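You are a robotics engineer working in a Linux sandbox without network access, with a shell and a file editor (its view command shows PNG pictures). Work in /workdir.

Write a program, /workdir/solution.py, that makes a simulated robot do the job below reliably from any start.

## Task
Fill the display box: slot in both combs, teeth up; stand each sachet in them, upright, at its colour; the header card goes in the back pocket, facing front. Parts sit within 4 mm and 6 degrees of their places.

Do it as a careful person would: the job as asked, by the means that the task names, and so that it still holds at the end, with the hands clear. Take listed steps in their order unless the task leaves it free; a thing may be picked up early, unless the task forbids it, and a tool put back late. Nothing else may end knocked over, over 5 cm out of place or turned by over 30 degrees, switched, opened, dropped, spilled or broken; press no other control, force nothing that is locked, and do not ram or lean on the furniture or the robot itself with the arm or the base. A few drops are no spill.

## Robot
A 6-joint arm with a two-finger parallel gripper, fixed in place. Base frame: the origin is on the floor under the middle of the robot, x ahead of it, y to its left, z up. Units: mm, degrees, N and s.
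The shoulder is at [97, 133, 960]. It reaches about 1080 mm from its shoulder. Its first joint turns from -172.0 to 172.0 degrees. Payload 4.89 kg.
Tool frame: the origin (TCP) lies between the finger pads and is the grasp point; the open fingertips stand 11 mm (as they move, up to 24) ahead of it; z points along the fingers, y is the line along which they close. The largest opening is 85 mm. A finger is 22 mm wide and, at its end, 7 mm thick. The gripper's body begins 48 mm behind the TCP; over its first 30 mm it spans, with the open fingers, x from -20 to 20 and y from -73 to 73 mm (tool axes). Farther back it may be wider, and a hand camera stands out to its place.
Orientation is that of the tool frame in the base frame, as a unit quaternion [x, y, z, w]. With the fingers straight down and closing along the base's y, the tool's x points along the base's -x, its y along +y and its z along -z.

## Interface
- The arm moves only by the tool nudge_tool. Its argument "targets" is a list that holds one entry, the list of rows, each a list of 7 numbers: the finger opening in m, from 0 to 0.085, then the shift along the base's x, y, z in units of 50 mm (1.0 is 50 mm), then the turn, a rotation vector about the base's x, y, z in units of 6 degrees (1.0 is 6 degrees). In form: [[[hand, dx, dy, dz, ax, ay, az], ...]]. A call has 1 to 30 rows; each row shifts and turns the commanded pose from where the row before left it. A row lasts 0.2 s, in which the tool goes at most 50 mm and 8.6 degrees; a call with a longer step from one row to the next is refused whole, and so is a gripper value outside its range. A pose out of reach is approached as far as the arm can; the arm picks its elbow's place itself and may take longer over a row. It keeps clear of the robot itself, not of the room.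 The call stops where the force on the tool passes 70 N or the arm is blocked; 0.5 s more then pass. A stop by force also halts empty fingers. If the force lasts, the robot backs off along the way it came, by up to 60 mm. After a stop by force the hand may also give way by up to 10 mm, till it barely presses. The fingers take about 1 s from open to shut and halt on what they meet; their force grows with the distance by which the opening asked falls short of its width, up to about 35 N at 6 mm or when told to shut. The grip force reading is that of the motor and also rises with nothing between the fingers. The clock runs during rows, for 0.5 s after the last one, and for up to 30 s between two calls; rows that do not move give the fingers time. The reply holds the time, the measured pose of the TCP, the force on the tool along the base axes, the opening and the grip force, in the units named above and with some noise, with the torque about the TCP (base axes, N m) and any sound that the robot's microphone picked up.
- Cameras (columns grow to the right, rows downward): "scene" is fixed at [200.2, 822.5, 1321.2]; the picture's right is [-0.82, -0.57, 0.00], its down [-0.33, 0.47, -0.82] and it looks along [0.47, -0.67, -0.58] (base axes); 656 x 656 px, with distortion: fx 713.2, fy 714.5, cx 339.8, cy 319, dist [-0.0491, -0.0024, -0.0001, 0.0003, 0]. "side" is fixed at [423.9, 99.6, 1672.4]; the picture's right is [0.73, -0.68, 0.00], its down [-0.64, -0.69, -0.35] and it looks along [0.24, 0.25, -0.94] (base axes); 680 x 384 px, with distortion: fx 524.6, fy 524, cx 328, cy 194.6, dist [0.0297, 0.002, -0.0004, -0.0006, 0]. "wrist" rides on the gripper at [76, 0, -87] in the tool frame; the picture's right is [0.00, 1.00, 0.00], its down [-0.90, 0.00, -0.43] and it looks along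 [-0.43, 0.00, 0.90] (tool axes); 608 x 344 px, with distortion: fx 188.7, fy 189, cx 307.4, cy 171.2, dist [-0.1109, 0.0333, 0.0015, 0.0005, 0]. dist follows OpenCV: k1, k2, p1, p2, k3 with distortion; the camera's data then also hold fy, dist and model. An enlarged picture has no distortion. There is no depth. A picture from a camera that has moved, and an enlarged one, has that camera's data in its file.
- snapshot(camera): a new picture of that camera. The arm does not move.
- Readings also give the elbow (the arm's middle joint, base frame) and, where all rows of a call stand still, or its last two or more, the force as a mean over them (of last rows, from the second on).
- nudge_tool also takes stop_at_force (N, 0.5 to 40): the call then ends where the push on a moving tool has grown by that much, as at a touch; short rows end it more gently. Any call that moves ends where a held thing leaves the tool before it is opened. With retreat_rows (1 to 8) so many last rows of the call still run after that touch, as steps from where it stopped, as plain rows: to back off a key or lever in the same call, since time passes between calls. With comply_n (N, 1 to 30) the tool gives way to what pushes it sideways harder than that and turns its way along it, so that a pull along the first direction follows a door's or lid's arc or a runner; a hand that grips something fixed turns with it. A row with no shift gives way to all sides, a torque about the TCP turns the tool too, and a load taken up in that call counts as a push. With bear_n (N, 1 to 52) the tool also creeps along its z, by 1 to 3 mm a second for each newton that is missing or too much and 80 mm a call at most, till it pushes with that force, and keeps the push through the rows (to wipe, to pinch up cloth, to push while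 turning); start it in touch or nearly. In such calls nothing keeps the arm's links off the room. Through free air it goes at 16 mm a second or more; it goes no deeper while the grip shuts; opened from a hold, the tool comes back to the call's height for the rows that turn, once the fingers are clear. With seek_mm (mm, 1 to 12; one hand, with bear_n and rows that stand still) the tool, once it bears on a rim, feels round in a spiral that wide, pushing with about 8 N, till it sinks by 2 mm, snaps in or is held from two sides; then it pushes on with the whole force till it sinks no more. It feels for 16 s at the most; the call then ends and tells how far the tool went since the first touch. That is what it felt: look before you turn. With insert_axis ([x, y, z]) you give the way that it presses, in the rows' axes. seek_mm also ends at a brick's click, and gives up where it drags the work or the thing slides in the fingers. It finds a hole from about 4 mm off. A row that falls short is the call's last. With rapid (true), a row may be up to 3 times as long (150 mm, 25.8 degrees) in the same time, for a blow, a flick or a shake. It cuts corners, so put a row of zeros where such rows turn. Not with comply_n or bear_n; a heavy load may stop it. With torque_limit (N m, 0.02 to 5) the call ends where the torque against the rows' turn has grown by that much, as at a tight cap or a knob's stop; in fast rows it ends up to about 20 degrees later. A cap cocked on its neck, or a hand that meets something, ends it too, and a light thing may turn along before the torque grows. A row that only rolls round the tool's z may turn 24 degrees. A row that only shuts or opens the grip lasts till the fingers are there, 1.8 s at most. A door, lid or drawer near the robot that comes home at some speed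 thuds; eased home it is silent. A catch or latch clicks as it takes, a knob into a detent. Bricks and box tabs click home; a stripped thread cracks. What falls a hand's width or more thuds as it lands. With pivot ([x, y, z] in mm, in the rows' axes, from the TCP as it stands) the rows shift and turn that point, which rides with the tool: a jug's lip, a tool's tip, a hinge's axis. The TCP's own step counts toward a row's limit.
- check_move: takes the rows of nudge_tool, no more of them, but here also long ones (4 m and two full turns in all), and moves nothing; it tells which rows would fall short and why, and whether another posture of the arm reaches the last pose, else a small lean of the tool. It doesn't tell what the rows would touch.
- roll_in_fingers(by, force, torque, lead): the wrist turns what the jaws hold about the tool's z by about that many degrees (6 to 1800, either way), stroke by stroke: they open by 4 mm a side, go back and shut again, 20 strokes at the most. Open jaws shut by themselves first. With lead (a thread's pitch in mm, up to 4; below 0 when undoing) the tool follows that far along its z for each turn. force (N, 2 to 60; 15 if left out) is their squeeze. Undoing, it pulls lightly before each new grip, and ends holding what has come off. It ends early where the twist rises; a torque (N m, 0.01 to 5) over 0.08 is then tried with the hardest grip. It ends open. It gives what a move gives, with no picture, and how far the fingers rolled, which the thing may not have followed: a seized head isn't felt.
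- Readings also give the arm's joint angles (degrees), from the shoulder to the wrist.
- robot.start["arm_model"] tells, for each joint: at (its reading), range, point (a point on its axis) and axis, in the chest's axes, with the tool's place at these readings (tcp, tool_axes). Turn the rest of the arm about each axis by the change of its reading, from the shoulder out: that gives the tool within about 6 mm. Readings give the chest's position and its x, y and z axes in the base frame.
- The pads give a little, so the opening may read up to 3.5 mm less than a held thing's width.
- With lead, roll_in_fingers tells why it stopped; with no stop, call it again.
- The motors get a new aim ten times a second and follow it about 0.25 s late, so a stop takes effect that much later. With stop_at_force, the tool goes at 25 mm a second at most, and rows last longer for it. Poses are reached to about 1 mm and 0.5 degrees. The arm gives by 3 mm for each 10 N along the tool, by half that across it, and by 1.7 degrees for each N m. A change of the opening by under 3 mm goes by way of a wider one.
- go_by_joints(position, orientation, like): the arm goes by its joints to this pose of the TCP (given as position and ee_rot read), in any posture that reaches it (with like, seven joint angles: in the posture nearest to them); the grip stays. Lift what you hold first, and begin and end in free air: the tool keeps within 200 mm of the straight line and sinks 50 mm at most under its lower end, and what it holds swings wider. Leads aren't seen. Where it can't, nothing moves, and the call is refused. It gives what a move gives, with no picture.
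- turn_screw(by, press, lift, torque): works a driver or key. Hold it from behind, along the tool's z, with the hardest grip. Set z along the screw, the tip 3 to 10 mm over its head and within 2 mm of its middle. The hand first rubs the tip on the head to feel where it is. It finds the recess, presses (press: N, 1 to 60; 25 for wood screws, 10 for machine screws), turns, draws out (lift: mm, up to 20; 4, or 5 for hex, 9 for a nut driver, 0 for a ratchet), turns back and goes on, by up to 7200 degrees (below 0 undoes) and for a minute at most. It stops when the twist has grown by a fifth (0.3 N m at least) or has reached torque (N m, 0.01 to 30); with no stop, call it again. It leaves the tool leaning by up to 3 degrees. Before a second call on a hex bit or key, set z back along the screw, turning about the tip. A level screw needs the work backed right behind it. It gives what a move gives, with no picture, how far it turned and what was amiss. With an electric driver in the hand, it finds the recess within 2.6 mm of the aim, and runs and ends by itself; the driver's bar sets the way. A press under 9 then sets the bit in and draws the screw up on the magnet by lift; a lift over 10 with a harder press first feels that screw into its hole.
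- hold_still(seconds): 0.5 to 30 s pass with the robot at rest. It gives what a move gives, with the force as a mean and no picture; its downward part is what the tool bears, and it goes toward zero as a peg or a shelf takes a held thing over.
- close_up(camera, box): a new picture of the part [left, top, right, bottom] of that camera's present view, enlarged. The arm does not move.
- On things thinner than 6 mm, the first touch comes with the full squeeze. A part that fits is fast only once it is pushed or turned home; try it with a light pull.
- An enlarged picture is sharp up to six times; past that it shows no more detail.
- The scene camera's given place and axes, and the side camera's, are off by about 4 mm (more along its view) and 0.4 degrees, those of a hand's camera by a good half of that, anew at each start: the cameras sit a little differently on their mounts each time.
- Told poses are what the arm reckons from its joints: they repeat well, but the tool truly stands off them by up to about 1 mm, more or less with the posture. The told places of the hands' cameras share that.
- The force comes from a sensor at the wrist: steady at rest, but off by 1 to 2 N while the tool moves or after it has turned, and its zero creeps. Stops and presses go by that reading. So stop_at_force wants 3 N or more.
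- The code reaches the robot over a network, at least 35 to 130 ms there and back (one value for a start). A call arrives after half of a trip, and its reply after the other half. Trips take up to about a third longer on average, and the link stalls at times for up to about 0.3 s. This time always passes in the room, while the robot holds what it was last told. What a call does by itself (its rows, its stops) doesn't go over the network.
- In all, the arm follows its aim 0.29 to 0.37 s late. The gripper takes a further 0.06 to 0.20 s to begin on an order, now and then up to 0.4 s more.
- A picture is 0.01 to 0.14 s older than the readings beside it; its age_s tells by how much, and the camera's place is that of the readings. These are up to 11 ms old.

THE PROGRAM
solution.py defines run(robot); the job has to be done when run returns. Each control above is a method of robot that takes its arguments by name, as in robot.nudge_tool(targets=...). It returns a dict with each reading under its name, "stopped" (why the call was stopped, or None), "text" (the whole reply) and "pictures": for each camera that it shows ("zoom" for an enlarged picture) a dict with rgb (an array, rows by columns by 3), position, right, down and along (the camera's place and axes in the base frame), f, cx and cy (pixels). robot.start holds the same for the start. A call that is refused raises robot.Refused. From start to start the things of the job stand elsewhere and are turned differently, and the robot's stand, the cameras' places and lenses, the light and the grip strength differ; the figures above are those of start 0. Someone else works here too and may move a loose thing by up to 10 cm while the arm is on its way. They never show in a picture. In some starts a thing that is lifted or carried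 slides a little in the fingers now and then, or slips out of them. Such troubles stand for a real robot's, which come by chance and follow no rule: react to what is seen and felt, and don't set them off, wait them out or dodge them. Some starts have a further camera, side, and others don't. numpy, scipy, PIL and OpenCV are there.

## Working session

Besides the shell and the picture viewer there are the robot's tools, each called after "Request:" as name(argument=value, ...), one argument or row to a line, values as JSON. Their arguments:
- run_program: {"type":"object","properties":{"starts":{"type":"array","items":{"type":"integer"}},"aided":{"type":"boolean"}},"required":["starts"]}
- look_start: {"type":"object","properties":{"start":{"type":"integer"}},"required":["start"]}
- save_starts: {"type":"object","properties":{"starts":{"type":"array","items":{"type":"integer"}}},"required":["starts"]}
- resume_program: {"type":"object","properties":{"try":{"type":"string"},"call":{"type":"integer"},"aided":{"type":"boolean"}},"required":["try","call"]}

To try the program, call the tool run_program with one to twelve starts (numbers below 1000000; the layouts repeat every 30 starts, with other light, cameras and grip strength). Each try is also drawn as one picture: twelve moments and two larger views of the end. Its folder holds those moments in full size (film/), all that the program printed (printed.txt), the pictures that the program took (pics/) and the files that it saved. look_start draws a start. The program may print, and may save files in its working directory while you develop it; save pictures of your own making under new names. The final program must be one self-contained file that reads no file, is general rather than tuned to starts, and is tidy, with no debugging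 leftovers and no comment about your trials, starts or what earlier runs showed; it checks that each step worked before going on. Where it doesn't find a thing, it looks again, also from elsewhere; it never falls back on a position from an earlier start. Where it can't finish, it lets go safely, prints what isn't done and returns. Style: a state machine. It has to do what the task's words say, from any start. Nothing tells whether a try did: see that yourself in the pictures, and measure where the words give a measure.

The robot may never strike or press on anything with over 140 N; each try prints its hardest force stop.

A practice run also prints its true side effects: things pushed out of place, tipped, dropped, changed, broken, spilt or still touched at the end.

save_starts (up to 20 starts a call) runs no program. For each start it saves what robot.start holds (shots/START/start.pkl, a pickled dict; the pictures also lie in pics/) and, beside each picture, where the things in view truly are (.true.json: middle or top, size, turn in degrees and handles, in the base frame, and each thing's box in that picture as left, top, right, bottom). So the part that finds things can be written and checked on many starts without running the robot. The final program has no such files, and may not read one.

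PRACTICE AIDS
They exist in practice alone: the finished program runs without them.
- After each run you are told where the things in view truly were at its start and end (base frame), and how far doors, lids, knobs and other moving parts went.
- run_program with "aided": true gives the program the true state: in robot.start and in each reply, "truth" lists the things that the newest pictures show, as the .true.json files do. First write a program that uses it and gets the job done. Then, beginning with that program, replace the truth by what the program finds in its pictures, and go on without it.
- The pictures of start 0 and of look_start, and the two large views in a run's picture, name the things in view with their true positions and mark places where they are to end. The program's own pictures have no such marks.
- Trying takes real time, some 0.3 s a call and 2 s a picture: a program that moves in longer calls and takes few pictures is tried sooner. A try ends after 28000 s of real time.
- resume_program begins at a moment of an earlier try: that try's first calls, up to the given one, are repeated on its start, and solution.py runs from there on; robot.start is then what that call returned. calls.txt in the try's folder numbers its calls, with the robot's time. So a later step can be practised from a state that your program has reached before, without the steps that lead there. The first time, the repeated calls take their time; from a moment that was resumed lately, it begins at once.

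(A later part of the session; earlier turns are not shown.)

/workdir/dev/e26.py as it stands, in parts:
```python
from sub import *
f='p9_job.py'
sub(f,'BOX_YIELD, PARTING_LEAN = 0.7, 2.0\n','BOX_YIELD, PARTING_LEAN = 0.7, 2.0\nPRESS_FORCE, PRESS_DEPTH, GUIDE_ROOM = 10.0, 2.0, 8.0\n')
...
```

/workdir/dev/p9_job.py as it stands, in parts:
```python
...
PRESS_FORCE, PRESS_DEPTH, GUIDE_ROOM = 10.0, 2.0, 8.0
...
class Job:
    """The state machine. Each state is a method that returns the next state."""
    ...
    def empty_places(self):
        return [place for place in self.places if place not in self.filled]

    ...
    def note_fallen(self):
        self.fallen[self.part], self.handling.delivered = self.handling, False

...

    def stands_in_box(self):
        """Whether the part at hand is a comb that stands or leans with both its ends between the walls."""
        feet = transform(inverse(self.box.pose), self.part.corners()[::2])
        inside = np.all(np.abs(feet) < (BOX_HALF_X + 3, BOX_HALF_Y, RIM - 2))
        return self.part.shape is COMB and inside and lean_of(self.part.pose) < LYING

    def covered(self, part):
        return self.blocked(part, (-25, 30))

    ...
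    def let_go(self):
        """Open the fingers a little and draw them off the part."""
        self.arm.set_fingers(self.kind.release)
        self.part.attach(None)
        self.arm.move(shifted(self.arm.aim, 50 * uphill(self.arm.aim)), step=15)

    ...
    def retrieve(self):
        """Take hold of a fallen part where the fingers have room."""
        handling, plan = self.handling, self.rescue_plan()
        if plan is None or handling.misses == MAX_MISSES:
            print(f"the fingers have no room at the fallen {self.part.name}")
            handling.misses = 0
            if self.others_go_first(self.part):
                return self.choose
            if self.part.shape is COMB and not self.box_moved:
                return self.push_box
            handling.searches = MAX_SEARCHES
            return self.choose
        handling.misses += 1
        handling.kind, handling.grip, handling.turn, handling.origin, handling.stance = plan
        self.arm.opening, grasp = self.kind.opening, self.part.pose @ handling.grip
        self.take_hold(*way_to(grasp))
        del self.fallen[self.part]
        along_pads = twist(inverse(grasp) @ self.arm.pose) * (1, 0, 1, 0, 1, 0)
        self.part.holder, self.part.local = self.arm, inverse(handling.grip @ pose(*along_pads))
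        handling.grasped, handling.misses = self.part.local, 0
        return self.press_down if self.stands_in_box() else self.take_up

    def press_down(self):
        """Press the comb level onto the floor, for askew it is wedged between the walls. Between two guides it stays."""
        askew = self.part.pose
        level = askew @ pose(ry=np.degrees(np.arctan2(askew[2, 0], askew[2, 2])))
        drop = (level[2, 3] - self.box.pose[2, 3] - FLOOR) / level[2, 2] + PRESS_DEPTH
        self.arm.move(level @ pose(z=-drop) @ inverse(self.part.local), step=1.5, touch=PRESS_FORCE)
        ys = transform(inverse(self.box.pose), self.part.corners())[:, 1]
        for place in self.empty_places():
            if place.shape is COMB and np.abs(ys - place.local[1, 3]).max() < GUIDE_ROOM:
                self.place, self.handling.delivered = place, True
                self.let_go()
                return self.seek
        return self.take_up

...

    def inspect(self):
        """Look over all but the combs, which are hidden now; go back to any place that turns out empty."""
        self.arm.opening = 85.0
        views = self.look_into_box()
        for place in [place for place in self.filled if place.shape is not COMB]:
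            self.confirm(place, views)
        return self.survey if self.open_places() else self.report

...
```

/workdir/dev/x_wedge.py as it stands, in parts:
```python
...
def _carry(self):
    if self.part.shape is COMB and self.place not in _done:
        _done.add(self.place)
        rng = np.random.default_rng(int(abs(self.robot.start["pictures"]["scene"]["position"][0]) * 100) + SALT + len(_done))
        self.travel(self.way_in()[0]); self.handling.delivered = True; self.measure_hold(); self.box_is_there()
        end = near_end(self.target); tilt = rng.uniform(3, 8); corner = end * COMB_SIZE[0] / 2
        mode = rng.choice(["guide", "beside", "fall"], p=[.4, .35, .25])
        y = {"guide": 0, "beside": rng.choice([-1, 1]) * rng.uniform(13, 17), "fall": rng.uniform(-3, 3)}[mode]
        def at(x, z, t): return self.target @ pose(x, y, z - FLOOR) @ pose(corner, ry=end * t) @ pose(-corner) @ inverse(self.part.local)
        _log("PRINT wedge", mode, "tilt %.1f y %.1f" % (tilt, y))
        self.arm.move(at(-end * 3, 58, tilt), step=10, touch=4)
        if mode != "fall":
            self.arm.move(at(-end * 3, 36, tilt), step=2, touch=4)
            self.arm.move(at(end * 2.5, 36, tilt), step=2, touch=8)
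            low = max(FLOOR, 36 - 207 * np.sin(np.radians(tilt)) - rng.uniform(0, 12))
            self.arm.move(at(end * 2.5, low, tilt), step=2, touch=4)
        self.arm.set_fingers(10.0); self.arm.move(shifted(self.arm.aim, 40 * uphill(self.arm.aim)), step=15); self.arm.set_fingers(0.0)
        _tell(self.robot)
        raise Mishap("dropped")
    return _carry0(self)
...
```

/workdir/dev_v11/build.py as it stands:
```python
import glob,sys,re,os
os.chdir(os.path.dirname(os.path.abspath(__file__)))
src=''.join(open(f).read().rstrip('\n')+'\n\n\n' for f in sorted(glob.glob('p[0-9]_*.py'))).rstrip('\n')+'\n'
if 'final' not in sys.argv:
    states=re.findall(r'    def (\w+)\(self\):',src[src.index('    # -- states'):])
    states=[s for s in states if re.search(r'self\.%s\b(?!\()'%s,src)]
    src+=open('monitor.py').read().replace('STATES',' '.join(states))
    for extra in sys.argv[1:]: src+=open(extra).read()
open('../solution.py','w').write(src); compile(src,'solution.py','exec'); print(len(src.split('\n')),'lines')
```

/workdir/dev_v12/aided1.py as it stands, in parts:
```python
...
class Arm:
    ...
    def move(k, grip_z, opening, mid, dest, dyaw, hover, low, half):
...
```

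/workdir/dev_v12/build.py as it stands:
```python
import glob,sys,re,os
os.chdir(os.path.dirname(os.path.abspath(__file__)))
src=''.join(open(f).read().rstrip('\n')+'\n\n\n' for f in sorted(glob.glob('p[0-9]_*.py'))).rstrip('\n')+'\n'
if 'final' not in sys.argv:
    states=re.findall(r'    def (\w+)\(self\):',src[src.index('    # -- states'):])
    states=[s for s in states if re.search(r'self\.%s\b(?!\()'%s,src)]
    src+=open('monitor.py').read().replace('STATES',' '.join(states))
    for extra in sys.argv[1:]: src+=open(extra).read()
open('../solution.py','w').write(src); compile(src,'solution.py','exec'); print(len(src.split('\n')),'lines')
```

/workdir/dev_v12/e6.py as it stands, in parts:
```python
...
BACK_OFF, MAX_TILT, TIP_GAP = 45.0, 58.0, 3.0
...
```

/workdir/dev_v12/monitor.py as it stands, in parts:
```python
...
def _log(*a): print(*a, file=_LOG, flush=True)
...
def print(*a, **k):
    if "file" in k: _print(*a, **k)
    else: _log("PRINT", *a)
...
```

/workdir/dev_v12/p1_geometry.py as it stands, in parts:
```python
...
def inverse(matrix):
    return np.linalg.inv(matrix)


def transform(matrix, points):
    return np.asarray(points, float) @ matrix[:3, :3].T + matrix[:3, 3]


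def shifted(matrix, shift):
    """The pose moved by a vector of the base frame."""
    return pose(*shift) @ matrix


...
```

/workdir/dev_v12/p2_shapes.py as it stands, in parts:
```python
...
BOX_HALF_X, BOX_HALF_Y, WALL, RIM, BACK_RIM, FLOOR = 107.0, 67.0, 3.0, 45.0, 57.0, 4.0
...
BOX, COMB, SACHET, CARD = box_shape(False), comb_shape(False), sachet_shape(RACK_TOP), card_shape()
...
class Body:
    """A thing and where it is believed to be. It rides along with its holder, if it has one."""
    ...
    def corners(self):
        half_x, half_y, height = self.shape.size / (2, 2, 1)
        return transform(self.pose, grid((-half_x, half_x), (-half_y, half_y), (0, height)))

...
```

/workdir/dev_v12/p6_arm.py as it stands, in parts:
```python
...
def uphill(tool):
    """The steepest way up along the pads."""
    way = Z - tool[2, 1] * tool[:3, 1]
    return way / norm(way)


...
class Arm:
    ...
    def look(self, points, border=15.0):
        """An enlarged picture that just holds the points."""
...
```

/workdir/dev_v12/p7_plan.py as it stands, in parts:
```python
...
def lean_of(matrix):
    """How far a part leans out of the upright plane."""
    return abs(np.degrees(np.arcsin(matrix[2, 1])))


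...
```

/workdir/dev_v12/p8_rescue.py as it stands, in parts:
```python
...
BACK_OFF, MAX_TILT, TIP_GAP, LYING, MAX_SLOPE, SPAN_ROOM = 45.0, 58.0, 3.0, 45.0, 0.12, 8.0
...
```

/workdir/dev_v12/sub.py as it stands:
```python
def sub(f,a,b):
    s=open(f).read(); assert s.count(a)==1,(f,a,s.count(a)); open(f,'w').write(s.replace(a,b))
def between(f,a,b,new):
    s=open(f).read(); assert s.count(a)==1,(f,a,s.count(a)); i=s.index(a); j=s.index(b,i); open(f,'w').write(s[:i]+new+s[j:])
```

```bash
cd /workdir/dev; cat > e27.py <<'E'
from sub import *
f='p9_job.py'
between(f,'    def stands_in_box(self):','    def covered(self','''    def between_walls(self):
        """Whether the part at hand is a comb that has both its ends inside the box."""
        feet = transform(inverse(self.box.pose), self.part.corners()[::2])
        return self.part.shape is COMB and np.all(np.abs(feet) < (BOX_HALF_X + WALL, BOX_HALF_Y, RIM))

''')
sub(f,'return self.press_down if self.stands_in_box() else self.take_up','return self.press_down if self.between_walls() and lean_of(self.part.pose) < LYING else self.take_up')
between(f,'        ys = transform(inverse(self.box.pose), self.part.corners())[:, 1]','    def inspect(self):','''        _, ys, zs = transform(inverse(self.box.pose), self.part.corners()).T
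        for place in self.empty_places():
            if place.shape is COMB and np.abs(ys - place.local[1, 3]).max() < GUIDE_ROOM and zs.max() < RIM + GUIDE_ROOM:
                self.place, self.handling.delivered = place, True
                self.let_go()
                return self.seek
        return self.take_up

    def take_up(self):
        """Lift the fallen part clear; set it down again if the box comes along."""
        start, inside = self.arm.aim, self.between_walls()
        riding = Body(self.box.name, BOX, inverse(self.arm.pose) @ self.box.pose, self.box.colour, self.arm)
        self.arm.move(shifted(start, BACK_OFF * uphill(start)), step=8)
        views = [self.arm.look(riding.corners())] if inside else []
        if views and measure(riding, views, [self.part], 8.0) > measure(self.box, views, self.bodies):
            print("the box came up with the comb")
            self.arm.move(start, step=3, touch=PRESS_FORCE)
            self.let_go()
            self.note_fallen()
            return self.seek
        return self.carry if self.handling.stance is None else self.put_back

''')
E
python3 e27.py; sed -n 105,135p p4_find.py
cat > x_nopress.py <<'E'

# ---- control: skip the first press for each comb
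_skipped, _press0 = set(), Job.press_down
def _press1(self):
    if self.part not in _skipped:
        _skipped.add(self.part); _log("PRINT press skipped"); return self.take_up
    return _press0(self)
_press1.__name__ = "press_down"; Job.press_down = _press1
_measure0 = measure
def measure(body, *a):
    r = _measure0(body, *a)
    if _STATE[0].startswith("take_up"): _log("PRINT measure", "riding" if body.holder else "staying", "%.2f" % r)
    return r
SALT = 7
E
sed -i 's/p=\[.4, .35, .25\]/p=[.45, .45, .1]/; s/rng.uniform(0, 12))/rng.uniform(0, 25))/' x_wedge.py
python3 build.py x_wedge.py x_nopress.py
```

```text
def measure(body, views, others, slack=4.0):
    """Refit a body that stands within slack of where it is believed; return how well it fits, zero if it is not there."""
    believed = body.pose
    turn = np.degrees(slack / (body.shape.size[0] / 2))
    search = (slack, slack, 0, 0, 0, turn)
    if body.shape is BOX:
        agreement = fit_edges(body, views, others, [search], np.array([slack, slack, 1, 0, 0, turn]) / 8)
        there = agreement > 0.62
    elif body.shape is COMB:
        agreement = fit_edges(body, views, others, [search], (slack, slack, 1.0, 0.7, 0.2, turn))
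        there = agreement > 0.5
    else:
        searches = [(slack, slack + 4, 0, 5, 0, turn), (1.5, 1.5, 1.5, 3, 0, 0.8)]
        agreement = fit_edges(body, views, others, searches, (slack, slack + 4, 1.0, 3.0, 0.2, turn))
        there = agreement > 0.4 and colour_match(body, views, others) > 0.2
    if not there:
        body.pose = believed
    return agreement * there


def locate(part, views, others):
    """Measure a part from where it is believed and, unless that is a sure fit, from spots round there."""
    believed, fits = part.pose, []
    for shift in ((0, 0), *itertools.product((-6, 6), (-8, 0, 8))):
        part.pose = believed @ pose(*shift)
        fits.append((measure(part, views, others, 5.0), part.pose))
        if fits[-1][0] > SURE_FIT:
            break
    agreement, best = max(fits, key=lambda fit: fit[0])
    part.pose = best if agreement else believed
2092 lines
```

Request:
run_program(
  starts=[1,7,14,20,23,28],
  aided=true,
)

```text
start 1: the program ran to its end; ended at 1013 s after 500 calls; force stops 0; side effects: none; picture: runs/052_start1/film.png
truly, at the start (base frame, mm): display box middle [833.0, 386.0, 748.0], turned -47.0 degrees; card comb middle [701.0, 252.0, 745.0], turned -44.0 degrees; card comb middle [726.0, 278.0, 745.0], turned -44.0 degrees; mint sachet middle [841.0, 158.0, 764.0], turned 51.0 degrees; mint sachet middle [570.0, 445.0, 764.0], turned 43.0 degrees; mint sachet middle [913.0, 99.0, 764.0], turned 51.0 degrees; chamomile sachet middle [612.0, 399.0, 764.0], turned 43.0 degrees; chamomile sachet middle [889.0, 119.0, 764.0], turned 51.0 degrees; chamomile sachet middle [549.0, 467.0, 764.0], turned 43.0 degrees; hibiscus sachet middle [865.0, 138.0, 764.0], turned 51.0 degrees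; hibiscus sachet middle [591.0, 422.0, 764.0], turned 43.0 degrees; hibiscus sachet middle [634.0, 377.0, 764.0], turned 43.0 degrees; header card middle [641.0, 526.0, 791.0], turned -63.0 degrees; comb rack middle [714.0, 265.0, 728.0], turned 46.0 degrees; sachet rack middle [591.0, 422.0, 734.0], turned -47.0 degrees
truly, at the end (base frame, mm): display box middle [827.0, 396.0, 748.0], turned -46.0 degrees; card comb middle [846.0, 414.0, 745.0], turned 134.0 degrees; card comb middle [783.0, 319.0, 756.0], turned 32.0 degrees; mint sachet middle [841.0, 158.0, 764.0], turned 51.0 degrees; mint sachet middle [570.0, 445.0, 764.0], turned 43.0 degrees; mint sachet middle [913.0, 99.0, 764.0], turned 51.0 degrees; chamomile sachet middle [612.0, 399.0, 764.0], turned 43.0 degrees; chamomile sachet middle [889.0, 119.0, 764.0], turned 51.0 degrees; chamomile sachet middle [549.0, 467.0, 764.0], turned 43.0 degrees; hibiscus sachet middle [865.0, 138.0, 764.0], turned 51.0 degrees; hibiscus sachet middle [591.0, 422.0, 764.0], turned 43.0 degrees; hibiscus sachet middle [634.0, 377.0, 764.0], turned 43.0 degrees; header card middle [641.0, 526.0, 791.0], turned -63.0 degrees; sachet rack middle [877.0, 128.0, 734.0], turned -39.0 degrees; ink pad middle [1322.0, 78.0, 918.0], turned -45.0 degrees; comb rack middle [712.0, 264.0, 728.0], turned 46.0 degrees
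truly, parts that move: crimping iron jaw turns from 16 (shut) to 0 (open) degrees: 16 at the start, 16 to 16 on the way, 16 at the end

start 7: the program ran to its end; ended at 493 s after 246 calls; force stops 0; side effects: none; picture: runs/052_start7/film.png
truly, at the start (base frame, mm): display box middle [725.0, 357.0, 748.0], turned -47.0 degrees; card comb middle [605.0, 261.0, 745.0], turned -50.0 degrees; card comb middle [633.0, 284.0, 745.0], turned -50.0 degrees; mint sachet middle [762.0, 155.0, 764.0], turned 60.0 degrees; mint sachet middle [474.0, 478.0, 764.0], turned 48.0 degrees; mint sachet middle [842.0, 108.0, 764.0], turned 60.0 degrees; chamomile sachet middle [519.0, 436.0, 764.0], turned 48.0 degrees; chamomile sachet middle [815.0, 124.0, 764.0], turned 60.0 degrees; chamomile sachet middle [451.0, 499.0, 764.0], turned 48.0 degrees; hibiscus sachet middle [789.0, 139.0, 764.0], turned 60.0 degrees; hibiscus sachet middle [497.0, 457.0, 764.0], turned 48.0 degrees; hibiscus sachet middle [542.0, 415.0, 764.0], turned 48.0 degrees; header card middle [581.0, 504.0, 791.0], turned -45.0 degrees
truly, at the end (base frame, mm): display box middle [781.0, 384.0, 751.0], turned 141.0 degrees; card comb middle [606.0, 262.0, 745.0], turned 130.0 degrees; card comb middle [699.0, 335.0, 741.0], turned -46.0 degrees; mint sachet middle [762.0, 155.0, 764.0], turned 60.0 degrees; mint sachet middle [474.0, 478.0, 764.0], turned 48.0 degrees; mint sachet middle [842.0, 108.0, 764.0], turned 60.0 degrees; chamomile sachet middle [519.0, 436.0, 764.0], turned 48.0 degrees; chamomile sachet middle [815.0, 124.0, 764.0], turned 60.0 degrees; chamomile sachet middle [451.0, 499.0, 764.0], turned 48.0 degrees; hibiscus sachet middle [789.0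, 139.0, 764.0], turned 60.0 degrees; hibiscus sachet middle [497.0, 457.0, 764.0], turned 48.0 degrees; hibiscus sachet middle [542.0, 415.0, 764.0], turned 48.0 degrees; header card middle [591.0, 521.0, 791.0], turned -26.0 degrees; comb rack middle [620.0, 273.0, 728.0], turned 40.0 degrees; sachet rack middle [802.0, 131.0, 734.0], turned -30.0 degrees; crimping iron plug middle [1029.0, 315.0, 764.0], turned -135.0 degrees

start 14: the program ran to its end; ended at 461 s after 258 calls; force stops 0; side effects: none; picture: runs/052_start14/film.png
truly, at the start (base frame, mm): display box middle [729.0, 407.0, 748.0], turned -43.0 degrees; card comb middle [605.0, 299.0, 745.0], turned -52.0 degrees; card comb middle [633.0, 321.0, 745.0], turned -52.0 degrees; mint sachet middle [761.0, 221.0, 764.0], turned 31.0 degrees; mint sachet middle [468.0, 489.0, 764.0], turned 59.0 degrees; mint sachet middle [808.0, 141.0, 764.0], turned 31.0 degrees; chamomile sachet middle [521.0, 457.0, 764.0], turned 59.0 degrees; chamomile sachet middle [792.0, 168.0, 764.0], turned 31.0 degrees; chamomile sachet middle [441.0, 505.0, 764.0], turned 59.0 degrees; hibiscus sachet middle [776.0, 195.0, 764.0], turned 31.0 degrees; hibiscus sachet middle [494.0, 473.0, 764.0], turned 59.0 degrees; hibiscus sachet middle [548.0, 441.0, 764.0], turned 59.0 degrees; header card middle [547.0, 610.0, 791.0], turned -12.0 degrees; sachet rack middle [494.0, 473.0, 734.0], turned -31.0 degrees
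truly, at the end (base frame, mm): display box middle [750.0, 462.0, 751.0], turned -131.0 degrees; card comb middle [604.0, 301.0, 745.0], turned -52.0 degrees; card comb middle [633.0, 321.0, 745.0], turned -52.0 degrees; mint sachet middle [761.0, 221.0, 764.0], turned 31.0 degrees; mint sachet middle [468.0, 489.0, 764.0], turned 59.0 degrees; mint sachet middle [808.0, 141.0, 764.0], turned 31.0 degrees; chamomile sachet middle [521.0, 457.0, 764.0], turned 59.0 degrees; chamomile sachet middle [792.0, 168.0, 764.0], turned 31.0 degrees; chamomile sachet middle [441.0, 505.0, 764.0], turned 59.0 degrees; hibiscus sachet middle [776.0, 195.0, 764.0], turned 31.0 degrees; hibiscus sachet middle [494.0, 473.0, 764.0], turned 59.0 degrees; hibiscus sachet middle [548.0, 441.0, 764.0], turned 59.0 degrees; header card middle [547.0, 610.0, 791.0], turned -12.0 degrees; comb rack middle [619.0, 310.0, 728.0], turned 38.0 degrees; sachet rack middle [494.0, 473.0, 734.0], turned -31.0 degrees; sachet rack middle [784.0, 181.0, 734.0], turned -59.0 degrees

start 20: the program ran to its end; ended at 282 s after 147 calls; force stops 0; side effects: none; picture: runs/052_start20/film.png
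truly, at the start (base frame, mm): display box middle [862.0, 338.0, 748.0], turned -46.0 degrees; card comb middle [758.0, 236.0, 745.0], turned -40.0 degrees; card comb middle [781.0, 263.0, 745.0], turned -40.0 degrees; mint sachet middle [883.0, 154.0, 764.0], turned 54.0 degrees; mint sachet middle [612.0, 433.0, 764.0], turned 61.0 degrees; mint sachet middle [958.0, 100.0, 764.0], turned 54.0 degrees; chamomile sachet middle [666.0, 403.0, 764.0], turned 61.0 degrees; chamomile sachet middle [933.0, 118.0, 764.0], turned 54.0 degrees; chamomile sachet middle [585.0, 448.0, 764.0], turned 61.0 degrees; hibiscus sachet middle [908.0, 136.0, 764.0], turned 54.0 degrees; hibiscus sachet middle [639.0, 418.0, 764.0], turned 61.0 degrees; hibiscus sachet middle [693.0, 388.0, 764.0], turned 61.0 degrees; header card middle [691.0, 552.0, 791.0], turned -36.0 degrees
truly, at the end (base frame, mm): display box middle [853.0, 347.0, 748.0], turned -47.0 degrees; card comb middle [829.0, 323.0, 745.0], turned 133.0 degrees; card comb middle [873.0, 365.0, 745.0], turned 133.0 degrees; mint sachet middle [883.0, 154.0, 764.0], turned 54.0 degrees; mint sachet middle [612.0, 433.0, 764.0], turned 61.0 degrees; mint sachet middle [958.0, 100.0, 764.0], turned 54.0 degrees; chamomile sachet middle [666.0, 403.0, 764.0], turned 61.0 degrees; chamomile sachet middle [933.0, 118.0, 764.0], turned 54.0 degrees; chamomile sachet middle [585.0, 448.0, 764.0], turned 61.0 degrees; hibiscus sachet middle [908.0, 136.0, 764.0], turned 54.0 degrees; hibiscus sachet middle [639.0, 418.0, 764.0], turned 61.0 degrees; hibiscus sachet middle [693.0, 388.0, 764.0], turned 61.0 degrees; header card middle [691.0, 552.0, 791.0], turned -36.0 degrees; comb rack middle [769.0, 250.0, 728.0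], turned 50.0 degrees; sachet rack middle [639.0, 418.0, 734.0], turned -29.0 degrees; sachet rack middle [920.0, 127.0, 734.0], turned -36.0 degrees

start 23: the program ran to its end; ended at 572 s after 288 calls; force stops 0; side effects: none; picture: runs/052_start23/film.png
truly, at the start (base frame, mm): display box middle [820.0, 322.0, 748.0], turned -48.0 degrees; card comb middle [674.0, 259.0, 745.0], turned -40.0 degrees; card comb middle [698.0, 287.0, 745.0], turned -40.0 degrees; mint sachet middle [886.0, 188.0, 764.0], turned 48.0 degrees; mint sachet middle [524.0, 465.0, 764.0], turned 40.0 degrees; mint sachet middle [956.0, 126.0, 764.0], turned 48.0 degrees; chamomile sachet middle [564.0, 418.0, 764.0], turned 40.0 degrees; chamomile sachet middle [933.0, 146.0, 764.0], turned 48.0 degrees; chamomile sachet middle [504.0, 489.0, 764.0], turned 40.0 degrees; hibiscus sachet middle [909.0, 167.0, 764.0], turned 48.0 degrees; hibiscus sachet middle [544.0, 442.0, 764.0], turned 40.0 degrees; hibiscus sachet middle [584.0, 394.0, 764.0], turned 40.0 degrees; header card middle [649.0, 528.0, 791.0], turned -26.0 degrees
truly, at the end (base frame, mm): display box middle [870.0, 349.0, 751.0], turned 134.0 degrees; card comb middle [842.0, 322.0, 746.0], turned -45.0 degrees; card comb middle [791.0, 304.0, 741.0], turned -48.0 degrees; mint sachet middle [886.0, 188.0, 764.0], turned 48.0 degrees; mint sachet middle [524.0, 465.0, 764.0], turned 40.0 degrees; mint sachet middle [956.0, 126.0, 764.0], turned 48.0 degrees; chamomile sachet middle [564.0, 418.0, 764.0], turned 40.0 degrees; chamomile sachet middle [933.0, 146.0, 764.0], turned 48.0 degrees; chamomile sachet middle [504.0, 489.0, 764.0], turned 40.0 degrees; hibiscus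 sachet middle [909.0, 167.0, 764.0], turned 48.0 degrees; hibiscus sachet middle [544.0, 442.0, 764.0], turned 40.0 degrees; hibiscus sachet middle [584.0, 394.0, 764.0], turned 40.0 degrees; header card middle [649.0, 528.0, 791.0], turned -26.0 degrees; comb rack middle [685.0, 272.0, 728.0], turned 49.0 degrees; crimping iron cord middle [878.0, 540.0, 729.0]; sachet rack middle [921.0, 157.0, 734.0], turned -42.0 degrees

start 28: the program ran to its end; ended at 341 s after 191 calls; force stops 0; side effects: none; picture: runs/052_start28/film.png
truly, at the start (base frame, mm): display box middle [748.0, 454.0, 748.0], turned -43.0 degrees; card comb middle [646.0, 353.0, 745.0], turned -51.0 degrees; card comb middle [674.0, 376.0, 745.0], turned -51.0 degrees; mint sachet middle [859.0, 330.0, 764.0], turned 67.0 degrees; mint sachet middle [520.0, 609.0, 764.0], turned 41.0 degrees; mint sachet middle [945.0, 293.0, 764.0], turned 67.0 degrees; chamomile sachet middle [560.0, 563.0, 764.0], turned 41.0 degrees; chamomile sachet middle [916.0, 305.0, 764.0], turned 67.0 degrees; chamomile sachet middle [499.0, 632.0, 764.0], turned 41.0 degrees; hibiscus sachet middle [888.0, 317.0, 764.0], turned 67.0 degrees; hibiscus sachet middle [540.0, 586.0, 764.0], turned 41.0 degrees; hibiscus sachet middle [581.0, 539.0, 764.0], turned 41.0 degrees; header card middle [627.0, 668.0, 791.0], turned -46.0 degrees
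truly, at the end (base frame, mm): display box middle [766.0, 509.0, 753.0], turned -74.0 degrees; card comb middle [700.0, 413.0, 738.0], turned -59.0 degrees; card comb middle [674.0, 377.0, 745.0], turned -51.0 degrees; mint sachet middle [859.0, 330.0, 764.0], turned 67.0 degrees; mint sachet middle [520.0, 609.0, 764.0], turned 41.0 degrees; mint sachet middle [945.0, 293.0, 764.0], turned 67.0 degrees; chamomile sachet middle [560.0, 563.0, 764.0], turned 41.0 degrees; chamomile sachet middle [916.0, 305.0, 764.0], turned 67.0 degrees; chamomile sachet middle [499.0, 632.0, 764.0], turned 41.0 degrees; hibiscus sachet middle [888.0, 317.0, 764.0], turned 67.0 degrees; hibiscus sachet middle [540.0, 586.0, 764.0], turned 41.0 degrees; hibiscus sachet middle [581.0, 539.0, 764.0], turned 41.0 degrees; header card middle [627.0, 668.0, 791.0], turned -46.0 degrees; comb rack middle [660.0, 365.0, 728.0], turned 39.0 degrees; crimping iron cord middle [843.0, 646.0, 729.0]; sachet rack middle [902.0, 311.0, 734.0], turned -23.0 degrees
```

```bash
cd /workdir; for r in runs/052_start*; do echo "== $r"; grep -E "^(PRINT|FALLEN|AFTER|END|Trace)" $r/log.txt | cut -c1-170; done
```

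```text
== runs/052_start1
PRINT wedge beside tilt 6.3 y 16.5
FALLEN box ([830.0, 390.0, 748.0], -47.0, 0) | combs [  12.9 -188.5   25. ] yaw 3 tilt 0; [-0.3  9.9 49. ] yaw 0 tilt 6;
PRINT carry: dropped
PRINT found 0.97 [ 0.   9.9 49.2] yaw 133 tilt 6 lean 0 z [738. 801.] err [-1.5  0.4  0.7] yaw -0.4 tilt 6/0.1 cpu 10
PRINT rescue open 22 at [ 0.  0. 40.] tilt 6 direct cpu 7
PRINT press skipped
PRINT measure riding 0.93
PRINT measure staying 0.00
PRINT the box came up with the comb
AFTER take_up box ([830.0, 389.0, 748.0], -48.0, 0) | combs [  15.5 -187.5   25. ] yaw 4 tilt 0; [-0.5  9.9 50. ] yaw 0 tilt 6;
PRINT found 1.20 [-0.6 10.2 49.6] yaw 132 tilt 6 lean 0 z [739. 801.] err [-1.4  0.4  0. ] yaw 0.3 tilt 6/0.3 cpu 2
PRINT rescue open 22 at [ 0.  0. 40.] tilt 6 direct cpu 7
AFTER press_down box ([831.0, 387.0, 748.0], -48.0, 0) | combs [  13.3 -186.9   25. ] yaw 4 tilt 0; [ 0.9 10.  25. ] yaw 0 tilt 0;
PRINT measure riding 0.00
PRINT measure staying 0.98
AFTER take_up box ([831.0, 387.0, 748.0], -48.0, 0) | combs [  13.3 -186.9   25. ] yaw 4 tilt 0; [ 0.9 10.  68. ] yaw 0 tilt 0;
PRINT carry: stopped in row 29: the held thing left the tool; the commanded pose is now the measured one
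PRINT found 0.30 [  25.1 -183.2   76.5] yaw 136 tilt 20 lean 20 z [775. 819.] err [-13.8  -2.1  52. ] yaw -0.3 tilt 0/19.6 cpu 9
PRINT found 0.51 [  30.6 -192.2   80.3] yaw 135 tilt 17 lean 16 z [775. 826.] err [-18.8   7.1  55.8] yaw -0.6 tilt 0/16.3 cpu 16
PRINT the comb caught on the way in
PRINT the comb caught on the way in
PRINT the comb caught on the way in
PRINT the comb caught on the way in
PRINT the back comb does not sit right
PRINT the back comb does not sit right
PRINT found 0.78 [-19.   24.   43.6] yaw 134 tilt 13 lean 1 z [720. 809.] err [20.3  0.5 -4.9] yaw -0.1 tilt 14/1.4 cpu 16
PRINT rescue open 22 at [ 0.5 -0.  40.1] tilt 2 direct cpu 6
AFTER take_up box ([822.0, 396.0, 748.0], -45.0, 0) | combs [ 2.1 24.7 94. ] yaw -1 tilt 14; [18.4 -1.4 29. ] yaw 25 tilt 86;
PRINT the comb caught on the way in
PRINT the comb caught on the way in
PRINT found 0.80 [-2.3 -9.5 24.3] yaw 159 tilt 97 lean 76 z [718. 771.] err [18.9  0.7 -4.1] yaw -0.8 tilt 86/76.0 cpu 20
PRINT rescue open 50 at [-26.1  26.1  21. ] tilt 48 rack tilt 55 cpu 2
AFTER take_up box ([822.0, 397.0, 748.0], -45.0, 0) | combs [  36.8 -188.1   25. ] yaw 1 tilt 0; [14.8  2.1 73. ] yaw 25 tilt 86;
PRINT the comb caught on the way in
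PRINT the comb caught on the way in
PRINT the back comb does not sit right
PRINT the back comb does not sit right
PRINT found 0.95 [19.9 23.  47.5] yaw 134 tilt 13 lean 0 z [724. 811.] err [-0.9  0.9  0.7] yaw -0.0 tilt 13/0.0 cpu 2
PRINT rescue open 22 at [ 0.5 -0.  40.1] tilt 2 direct cpu 9
AFTER take_up box ([827.0, 393.0, 748.0], -46.0, 0) | combs [18.7 23.7 79. ] yaw 0 tilt 13; [ 23.4 -85.2  36. ] yaw 78 tilt 179;
PRINT found 0.54 [42.7 45.9 18.1] yaw 134 tilt 78 lean 78 z [732. 745.] err [-43.3 -18.8  -6.5] yaw -0.3 tilt 0/77.5 cpu 17
PRINT found 0.44 [ 24.7 -85.4  37. ] yaw 32 tilt 1 lean 1 z [735. 780.] err [-1.2 -0.9  1.3] yaw 0.3 tilt 179/0.5 cpu 15
END box ([827.0, 396.0, 748.0], -46.0, 0) | combs [ 0.3 26.2 25. ] yaw 0 tilt 0; [ 24.8 -85.1  36. ] yaw 78 tilt 179;
PRINT combs ['back comb']
== runs/052_start14
PRINT wedge fall tilt 7.2 y 1.9
FALLEN box ([729.0, 407.0, 748.0], -43.0, 0) | combs [ -17.  -163.6   25. ] yaw -9 tilt 0; [-0.5 25.5 49. ] yaw 0 tilt 6;
PRINT carry: dropped
PRINT found 0.98 [-0.3 25.7 48.8] yaw 137 tilt 6 lean 2 z [737. 800.] err [-0.3 -0.6 -0.6] yaw -0.4 tilt 6/2.1 cpu 10
PRINT rescue open 22 at [ 0.  0. 40.] tilt 6 direct cpu 8
PRINT press skipped
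PRINT measure riding 0.00
PRINT measure staying 0.00
AFTER take_up box ([729.0, 407.0, 792.0], -43.0, 2) | combs [ -17.  -163.6   25. ] yaw -9 tilt 0; [ 0.2 24.8 94. ] yaw 0 tilt 6;
PRINT follow_box: the box is not to be seen
PRINT follow_box: the box is not to be seen
PRINT follow_box: the box is not to be seen
PRINT follow_box: the box is not to be seen
PRINT follow_box: the box is not to be seen
PRINT follow_box: the box is not to be seen
PRINT wedge guide tilt 6.3 y 0.0
FALLEN box ([750.0, 462.0, 751.0], -131.0, 1) | combs [89.9 18.5 74. ] yaw 88 tilt 5; [183.2   4.2  25. ] yaw 79 tilt 0;
PRINT carry: dropped
PRINT found 0.95 [ -0.8 -34.6  74.8] yaw 137 tilt 5 lean 2 z [764. 824.] err [ 0.5 -0.5  0.4] yaw -0.3 tilt 5/1.6 cpu 9
PRINT rescue open 22 at [ 0.  0. 40.] tilt 5 direct cpu 6
AFTER take_up box ([750.0, 462.0, 751.0], -131.0, 1) | combs [ 92.   17.7 119. ] yaw 88 tilt 5; [183.2   4.2  25. ] yaw 79 tilt 0;
PRINT follow_box: the box is not to be seen
PRINT follow_box: the box is not to be seen
PRINT follow_box: the box is not to be seen
PRINT follow_box: the box is not to be seen
PRINT follow_box: the box is not to be seen
PRINT follow_box: the box is not to be seen
END box ([750.0, 462.0, 751.0], -131.0, 1) | combs [217.3  -4.6  25. ] yaw 79 tilt 0; [183.2   4.2  25. ] yaw 79 tilt 0;
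PRINT combs []
== runs/052_start20
PRINT wedge guide tilt 6.4 y 0.0
FALLEN box ([860.0, 341.0, 748.0], -46.0, 0) | combs [   4.7 -146.3   25. ] yaw 6 tilt 0; [-0.4 25.5 51. ] yaw 0 tilt 7;
PRINT carry: dropped
PRINT found 0.96 [-0.8 25.7 51. ] yaw 134 tilt 7 lean 1 z [737. 806.] err [0.3 0.  0.4] yaw -0.1 tilt 7/0.5 cpu 13
PRINT rescue open 22 at [ 0.  0. 40.] tilt 7 direct cpu 5
PRINT press skipped
PRINT measure riding 0.00
PRINT measure staying 0.99
AFTER take_up box ([860.0, 341.0, 748.0], -46.0, 0) | combs [   4.7 -146.3   25. ] yaw 6 tilt 0; [-0.4 25.5 96. ] yaw 0 tilt 7;
PRINT wedge guide tilt 7.7 y 0.0
FALLEN box ([855.0, 346.0, 748.0], -47.0, 0) | combs [ -0.2 -34.   50. ] yaw 1 tilt 8; [ 0.5 25.5 25. ] yaw 0 tilt 0;
PRINT carry: dropped
PRINT found 0.90 [ -0.2 -32.9  50.2] yaw 134 tilt 8 lean 1 z [735. 806.] err [-0.1 -0.2  0.5] yaw 0.0 tilt 8/0.7 cpu 5
PRINT rescue open 22 at [ 0.  0. 40.] tilt 8 direct cpu 7
PRINT press skipped
PRINT measure riding 0.00
PRINT measure staying 0.92
AFTER take_up box ([855.0, 346.0, 748.0], -47.0, 0) | combs [ -0.2 -34.   95. ] yaw 1 tilt 8; [ 0.5 25.5 25. ] yaw 0 tilt 0;
END box ([853.0, 347.0, 748.0], -47.0, 0) | combs [  1.2 -33.9  25. ] yaw 0 tilt 0; [ 0.5 26.9 25. ] yaw 0 tilt 0;
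PRINT combs ['back comb', 'front comb']
== runs/052_start23
PRINT wedge guide tilt 5.1 y 0.0
FALLEN box ([817.0, 325.0, 748.0], -48.0, 0) | combs [ 0.  26.9 46. ] yaw 0 tilt 5; [ -51.4 -113.9   25. ] yaw 8 tilt 0;
PRINT carry: dropped
PRINT found 0.90 [-0.5 26.  45.5] yaw 132 tilt 5 lean 1 z [736. 794.] err [-0.2  1.3 -1. ] yaw 0.1 tilt 5/0.9 cpu 5
PRINT rescue open 22 at [-30.5   0.   40. ] tilt 5 direct cpu 7
PRINT press skipped
PRINT measure riding 0.00
PRINT measure staying 0.00
AFTER take_up box ([817.0, 325.0, 792.0], -48.0, 1) | combs [-0.7 26.2 90. ] yaw 0 tilt 5; [ -51.4 -113.9   25. ] yaw 8 tilt 0;
PRINT follow_box: the box is not to be seen
PRINT follow_box: the box is not to be seen
PRINT follow_box: the box is not to be seen
PRINT follow_box: the box is not to be seen
PRINT follow_box: the box is not to be seen
PRINT follow_box: the box is not to be seen
PRINT wedge guide tilt 3.3 y 0.0
FALLEN box ([870.0, 348.0, 751.0], 134.0, 2) | combs [ 72.8 203.5  25. ] yaw 6 tilt 0; [23.2 87.4 21. ] yaw -2 tilt 0;
PRINT carry: dropped
PRINT found 0.93 [-23.2 -84.4  20.7] yaw 132 tilt 1 lean 1 z [719. 761.] err [-0.4  1.2 -0.8] yaw 0.3 tilt 0/1.3 cpu 5
PRINT rescue None cpu 10
PRINT the fingers have no room at the fallen comb
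PRINT found 1.17 [-21.1 -84.7  20.9] yaw 132 tilt 1 lean 1 z [719. 762.] err [-0.4  1.3 -0.5] yaw 0.3 tilt 0/1.3 cpu 2
PRINT rescue None cpu 10
PRINT the fingers have no room at the fallen comb
PRINT rescue open 22 at [-30.5   0.   40. ] tilt 1 direct cpu 11
PRINT found 1.17 [ -21.2 -109.6   20.6] yaw 132 tilt 1 lean 1 z [719. 761.] err [-0.3  1.2 -0.8] yaw 0.3 tilt 0/1.3 cpu 2
PRINT rescue open 22 at [-30.5   0.   40. ] tilt 1 direct cpu 10
PRINT retrieve: the fingers met something at the comb
PRINT found 1.17 [ -21.2 -109.7   20.7] yaw 132 tilt 1 lean 1 z [719. 761.] err [-0.3  1.3 -0.7] yaw 0.3 tilt 0/1.3 cpu 2
PRINT rescue open 22 at [-30.5   0.   40. ] tilt 1 direct cpu 10
PRINT retrieve: the fingers met something at the comb
PRINT found 1.17 [ -21.3 -109.6   20.9] yaw 132 tilt 1 lean 1 z [719. 762.] err [-0.2  1.3 -0.6] yaw 0.3 tilt 0/1.3 cpu 2
PRINT rescue open 22 at [-30.5   0.   40. ] tilt 1 direct cpu 10
PRINT the fingers have no room at the fallen comb
END box ([870.0, 349.0, 751.0], 134.0, 2) | combs [ 0.  38.9 26. ] yaw 1 tilt 2; [22.5 88.1 21. ] yaw -2 tilt 0;
PRINT combs ['front comb']
== runs/052_start28
PRINT wedge beside tilt 5.4 y -14.5
FALLEN box ([746.0, 456.0, 748.0], -43.0, 0) | combs [  -2.9 -143.5   25. ] yaw -8 tilt 0; [-1.4 41.1 48. ] yaw 0 tilt 6;
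PRINT carry: dropped
PRINT found 0.93 [-0.4 40.8 48.5] yaw 137 tilt 6 lean 1 z [738. 799.] err [-0.3  0.1  0.5] yaw -0.3 tilt 6/1.1 cpu 7
PRINT rescue open 22 at [-61.   0.  52.] tilt 6 direct cpu 7
PRINT press skipped
PRINT measure riding 0.00
PRINT measure staying 0.00
AFTER take_up box ([749.0, 459.0, 785.0], -43.0, 11) | combs [  -3.  -147.8   25. ] yaw -8 tilt 0; [-0.8 37.5 93. ] yaw 0 tilt 6;
PRINT follow_box: the box is not to be seen
PRINT follow_box: the box is not to be seen
PRINT follow_box: the box is not to be seen
PRINT follow_box: the box is not to be seen
PRINT follow_box: the box is not to be seen
PRINT follow_box: the box is not to be seen
PRINT wedge beside tilt 4.5 y 14.7
FALLEN box ([766.0, 509.0, 753.0], -74.0, 4) | combs [ 74.1 -89.9  18. ] yaw 15 tilt 35; [ 101.5 -124.8   25. ] yaw 23 tilt 0;
PRINT carry: dropped
PRINT found 0.68 [ -4.1 -63.1  19. ] yaw 121 tilt 36 lean 36 z [721. 757.] err [0.1 0.1 1. ] yaw -0.1 tilt 35/36.2 cpu 18
PRINT rescue None cpu 0
PRINT the fingers have no room at the fallen comb
PRINT rescue None cpu 0
PRINT rescue None cpu 0
PRINT rescue None cpu 0
PRINT the fingers have no room at the fallen comb
END box ([766.0, 509.0, 753.0], -74.0, 4) | combs [ 74.1 -89.9  18. ] yaw 15 tilt 35; [ 101.5 -124.8   25. ] yaw 23 tilt 0;
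PRINT combs []
== runs/052_start7
PRINT wedge fall tilt 5.1 y -1.9
FALLEN box ([725.0, 357.0, 748.0], -47.0, 0) | combs [-0.9 25.4 50. ] yaw 0 tilt 6; [  -8.7 -116.3   25. ] yaw -3 tilt 0;
PRINT carry: dropped
PRINT found 0.89 [-0.3 25.7 50.1] yaw 133 tilt 6 lean 1 z [739. 802.] err [-0.6 -0.4  0.3] yaw 0.4 tilt 6/1.2 cpu 7
PRINT rescue open 22 at [ 0.  0. 40.] tilt 6 direct cpu 9
PRINT press skipped
PRINT measure riding 0.00
PRINT measure staying 0.00
AFTER take_up box ([725.0, 356.0, 792.0], -47.0, 2) | combs [-0.9 25.4 95. ] yaw 0 tilt 6; [  -9.4 -115.7   25. ] yaw -3 tilt 0;
PRINT follow_box: stopped in row 8: the held thing left the tool; the commanded pose is now the measured one
PRINT found 0.31 [  -8.9 -133.3   25.8] yaw 130 tilt 86 lean 85 z [741. 751.] err [-2.1 16.8  1. ] yaw -0.3 tilt 0/85.5 cpu 14
PRINT found 0.70 [-58.5  19.7  62.6] yaw 134 tilt 24 lean 20 z [740. 825.] err [62.  -0.6 14.8] yaw 0.2 tilt 24/19.9 cpu 17
PRINT rescue open 22 at [ 0.  0. 40.] tilt 24 direct cpu 7
AFTER take_up box ([778.0, 382.0, 751.0], 142.0, 2) | combs [23.  48.5 90. ] yaw -8 tilt 24; [ 53.1 165.9  25. ] yaw -12 tilt 0;
PRINT follow_box: the box is not to be seen
PRINT follow_box: the box is not to be seen
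PRINT follow_box: the box is not to be seen
PRINT follow_box: the box is not to be seen
PRINT follow_box: the box is not to be seen
PRINT follow_box: the box is not to be seen
PRINT found 0.92 [  50.8 -156.3   25.4] yaw 130 tilt 0 lean 0 z [724. 767.] err [-0.9 -0.3  0.6] yaw -0.4 tilt 0/0.4 cpu 6
PRINT rescue open 22 at [-30.5   0.   40. ] tilt 0 direct cpu 10
AFTER take_up box ([778.0, 382.0, 751.0], 142.0, 2) | combs [ -0.  214.4  70. ] yaw -12 tilt 0; [ 53.1 165.9  25. ] yaw -12 tilt 0;
PRINT follow_box: the box is not to be seen
PRINT wedge guide tilt 5.3 y 0.0
FALLEN box ([781.0, 384.0, 751.0], 141.0, 2) | combs [ 59.2 204.9  25. ] yaw -11 tilt 0; [32.9 89.7 21. ] yaw -7 tilt 0;
PRINT carry: dropped
END box ([781.0, 384.0, 751.0], 141.0, 2) | combs [ 59.2 204.9  25. ] yaw -11 tilt 0; [32.9 89.7 21. ] yaw -7 tilt 0;
PRINT combs ['front comb']
```

```bash
cd /workdir/dev; cat > e28.py <<'E'
from sub import *
f='p9_job.py'
between(f,'    def between_walls(self):','    def covered(self','''    def stands_in_box(self):
        """Whether the part at hand is a comb that stands or leans with both its ends between the walls."""
        feet = transform(inverse(self.box.pose), self.part.corners()[::2])
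        inside = np.all(np.abs(feet) < (BOX_HALF_X + WALL, BOX_HALF_Y, RIM))
        return self.part.shape is COMB and inside and lean_of(self.part.pose) < LYING

''')
sub(f,'return self.press_down if self.between_walls() and lean_of(self.part.pose) < LYING else self.take_up','return self.press_down if self.stands_in_box() else self.take_up')
between(f,'    def take_up(self):','            self.arm.move(start, step=3','''    def take_up(self):
        """Lift the fallen part clear. Set a comb down again if the box does not stay behind."""
        start, in_box = self.arm.aim, self.stands_in_box()
        self.arm.move(shifted(start, BACK_OFF * uphill(start)), step=8)
        if in_box and not measure(self.box, [self.arm.look(self.box.corners())], self.bodies, 8.0):
            print("the box did not stay behind as the comb was lifted")
''')
E
python3 e28.py; grep -n "def press_down" -A34 p9_job.py
sed -i 's/if self.part not in _skipped:/if not _skipped:/' x_nopress.py
python3 build.py x_wedge.py x_nopress.py
```

```text
651:    def press_down(self):
652-        """Press the comb level onto the floor, for askew it is wedged between the walls. Between two guides it stays."""
653-        askew = self.part.pose
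654-        level = askew @ pose(ry=np.degrees(np.arctan2(askew[2, 0], askew[2, 2])))
655-        drop = (level[2, 3] - self.box.pose[2, 3] - FLOOR) / level[2, 2] + PRESS_DEPTH
656-        self.arm.move(level @ pose(z=-drop) @ inverse(self.part.local), step=1.5, touch=PRESS_FORCE)
657-        _, ys, zs = transform(inverse(self.box.pose), self.part.corners()).T
658-        for place in self.empty_places():
659-            if place.shape is COMB and np.abs(ys - place.local[1, 3]).max() < GUIDE_ROOM and zs.max() < RIM + GUIDE_ROOM:
660-                self.place, self.handling.delivered = place, True
661-                self.let_go()
662-                return self.seek
663-        return self.take_up
664-
665-    def take_up(self):
666-        """Lift the fallen part clear. Set a comb down again if the box does not stay behind."""
667-        start, in_box = self.arm.aim, self.stands_in_box()
668-        self.arm.move(shifted(start, BACK_OFF * uphill(start)), step=8)
669-        if in_box and not measure(self.box, [self.arm.look(self.box.corners())], self.bodies, 8.0):
670-            print("the box did not stay behind as the comb was lifted")
671-            self.arm.move(start, step=3, touch=PRESS_FORCE)
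672-            self.let_go()
673-            self.note_fallen()
674-            return self.seek
675-        return self.carry if self.handling.stance is None else self.put_back
676-
677-    def inspect(self):
678-        """Look over all but the combs, which are hidden now; go back to any place that turns out empty."""
679-        self.arm.opening = 85.0
680-        views = self.look_into_box()
681-        for place in [place for place in self.filled if place.shape is not COMB]:
682-            self.confirm(place, views)
683-        return self.survey if self.open_places() else self.report
684-
685-    def give_up(self):
2091 lines
```

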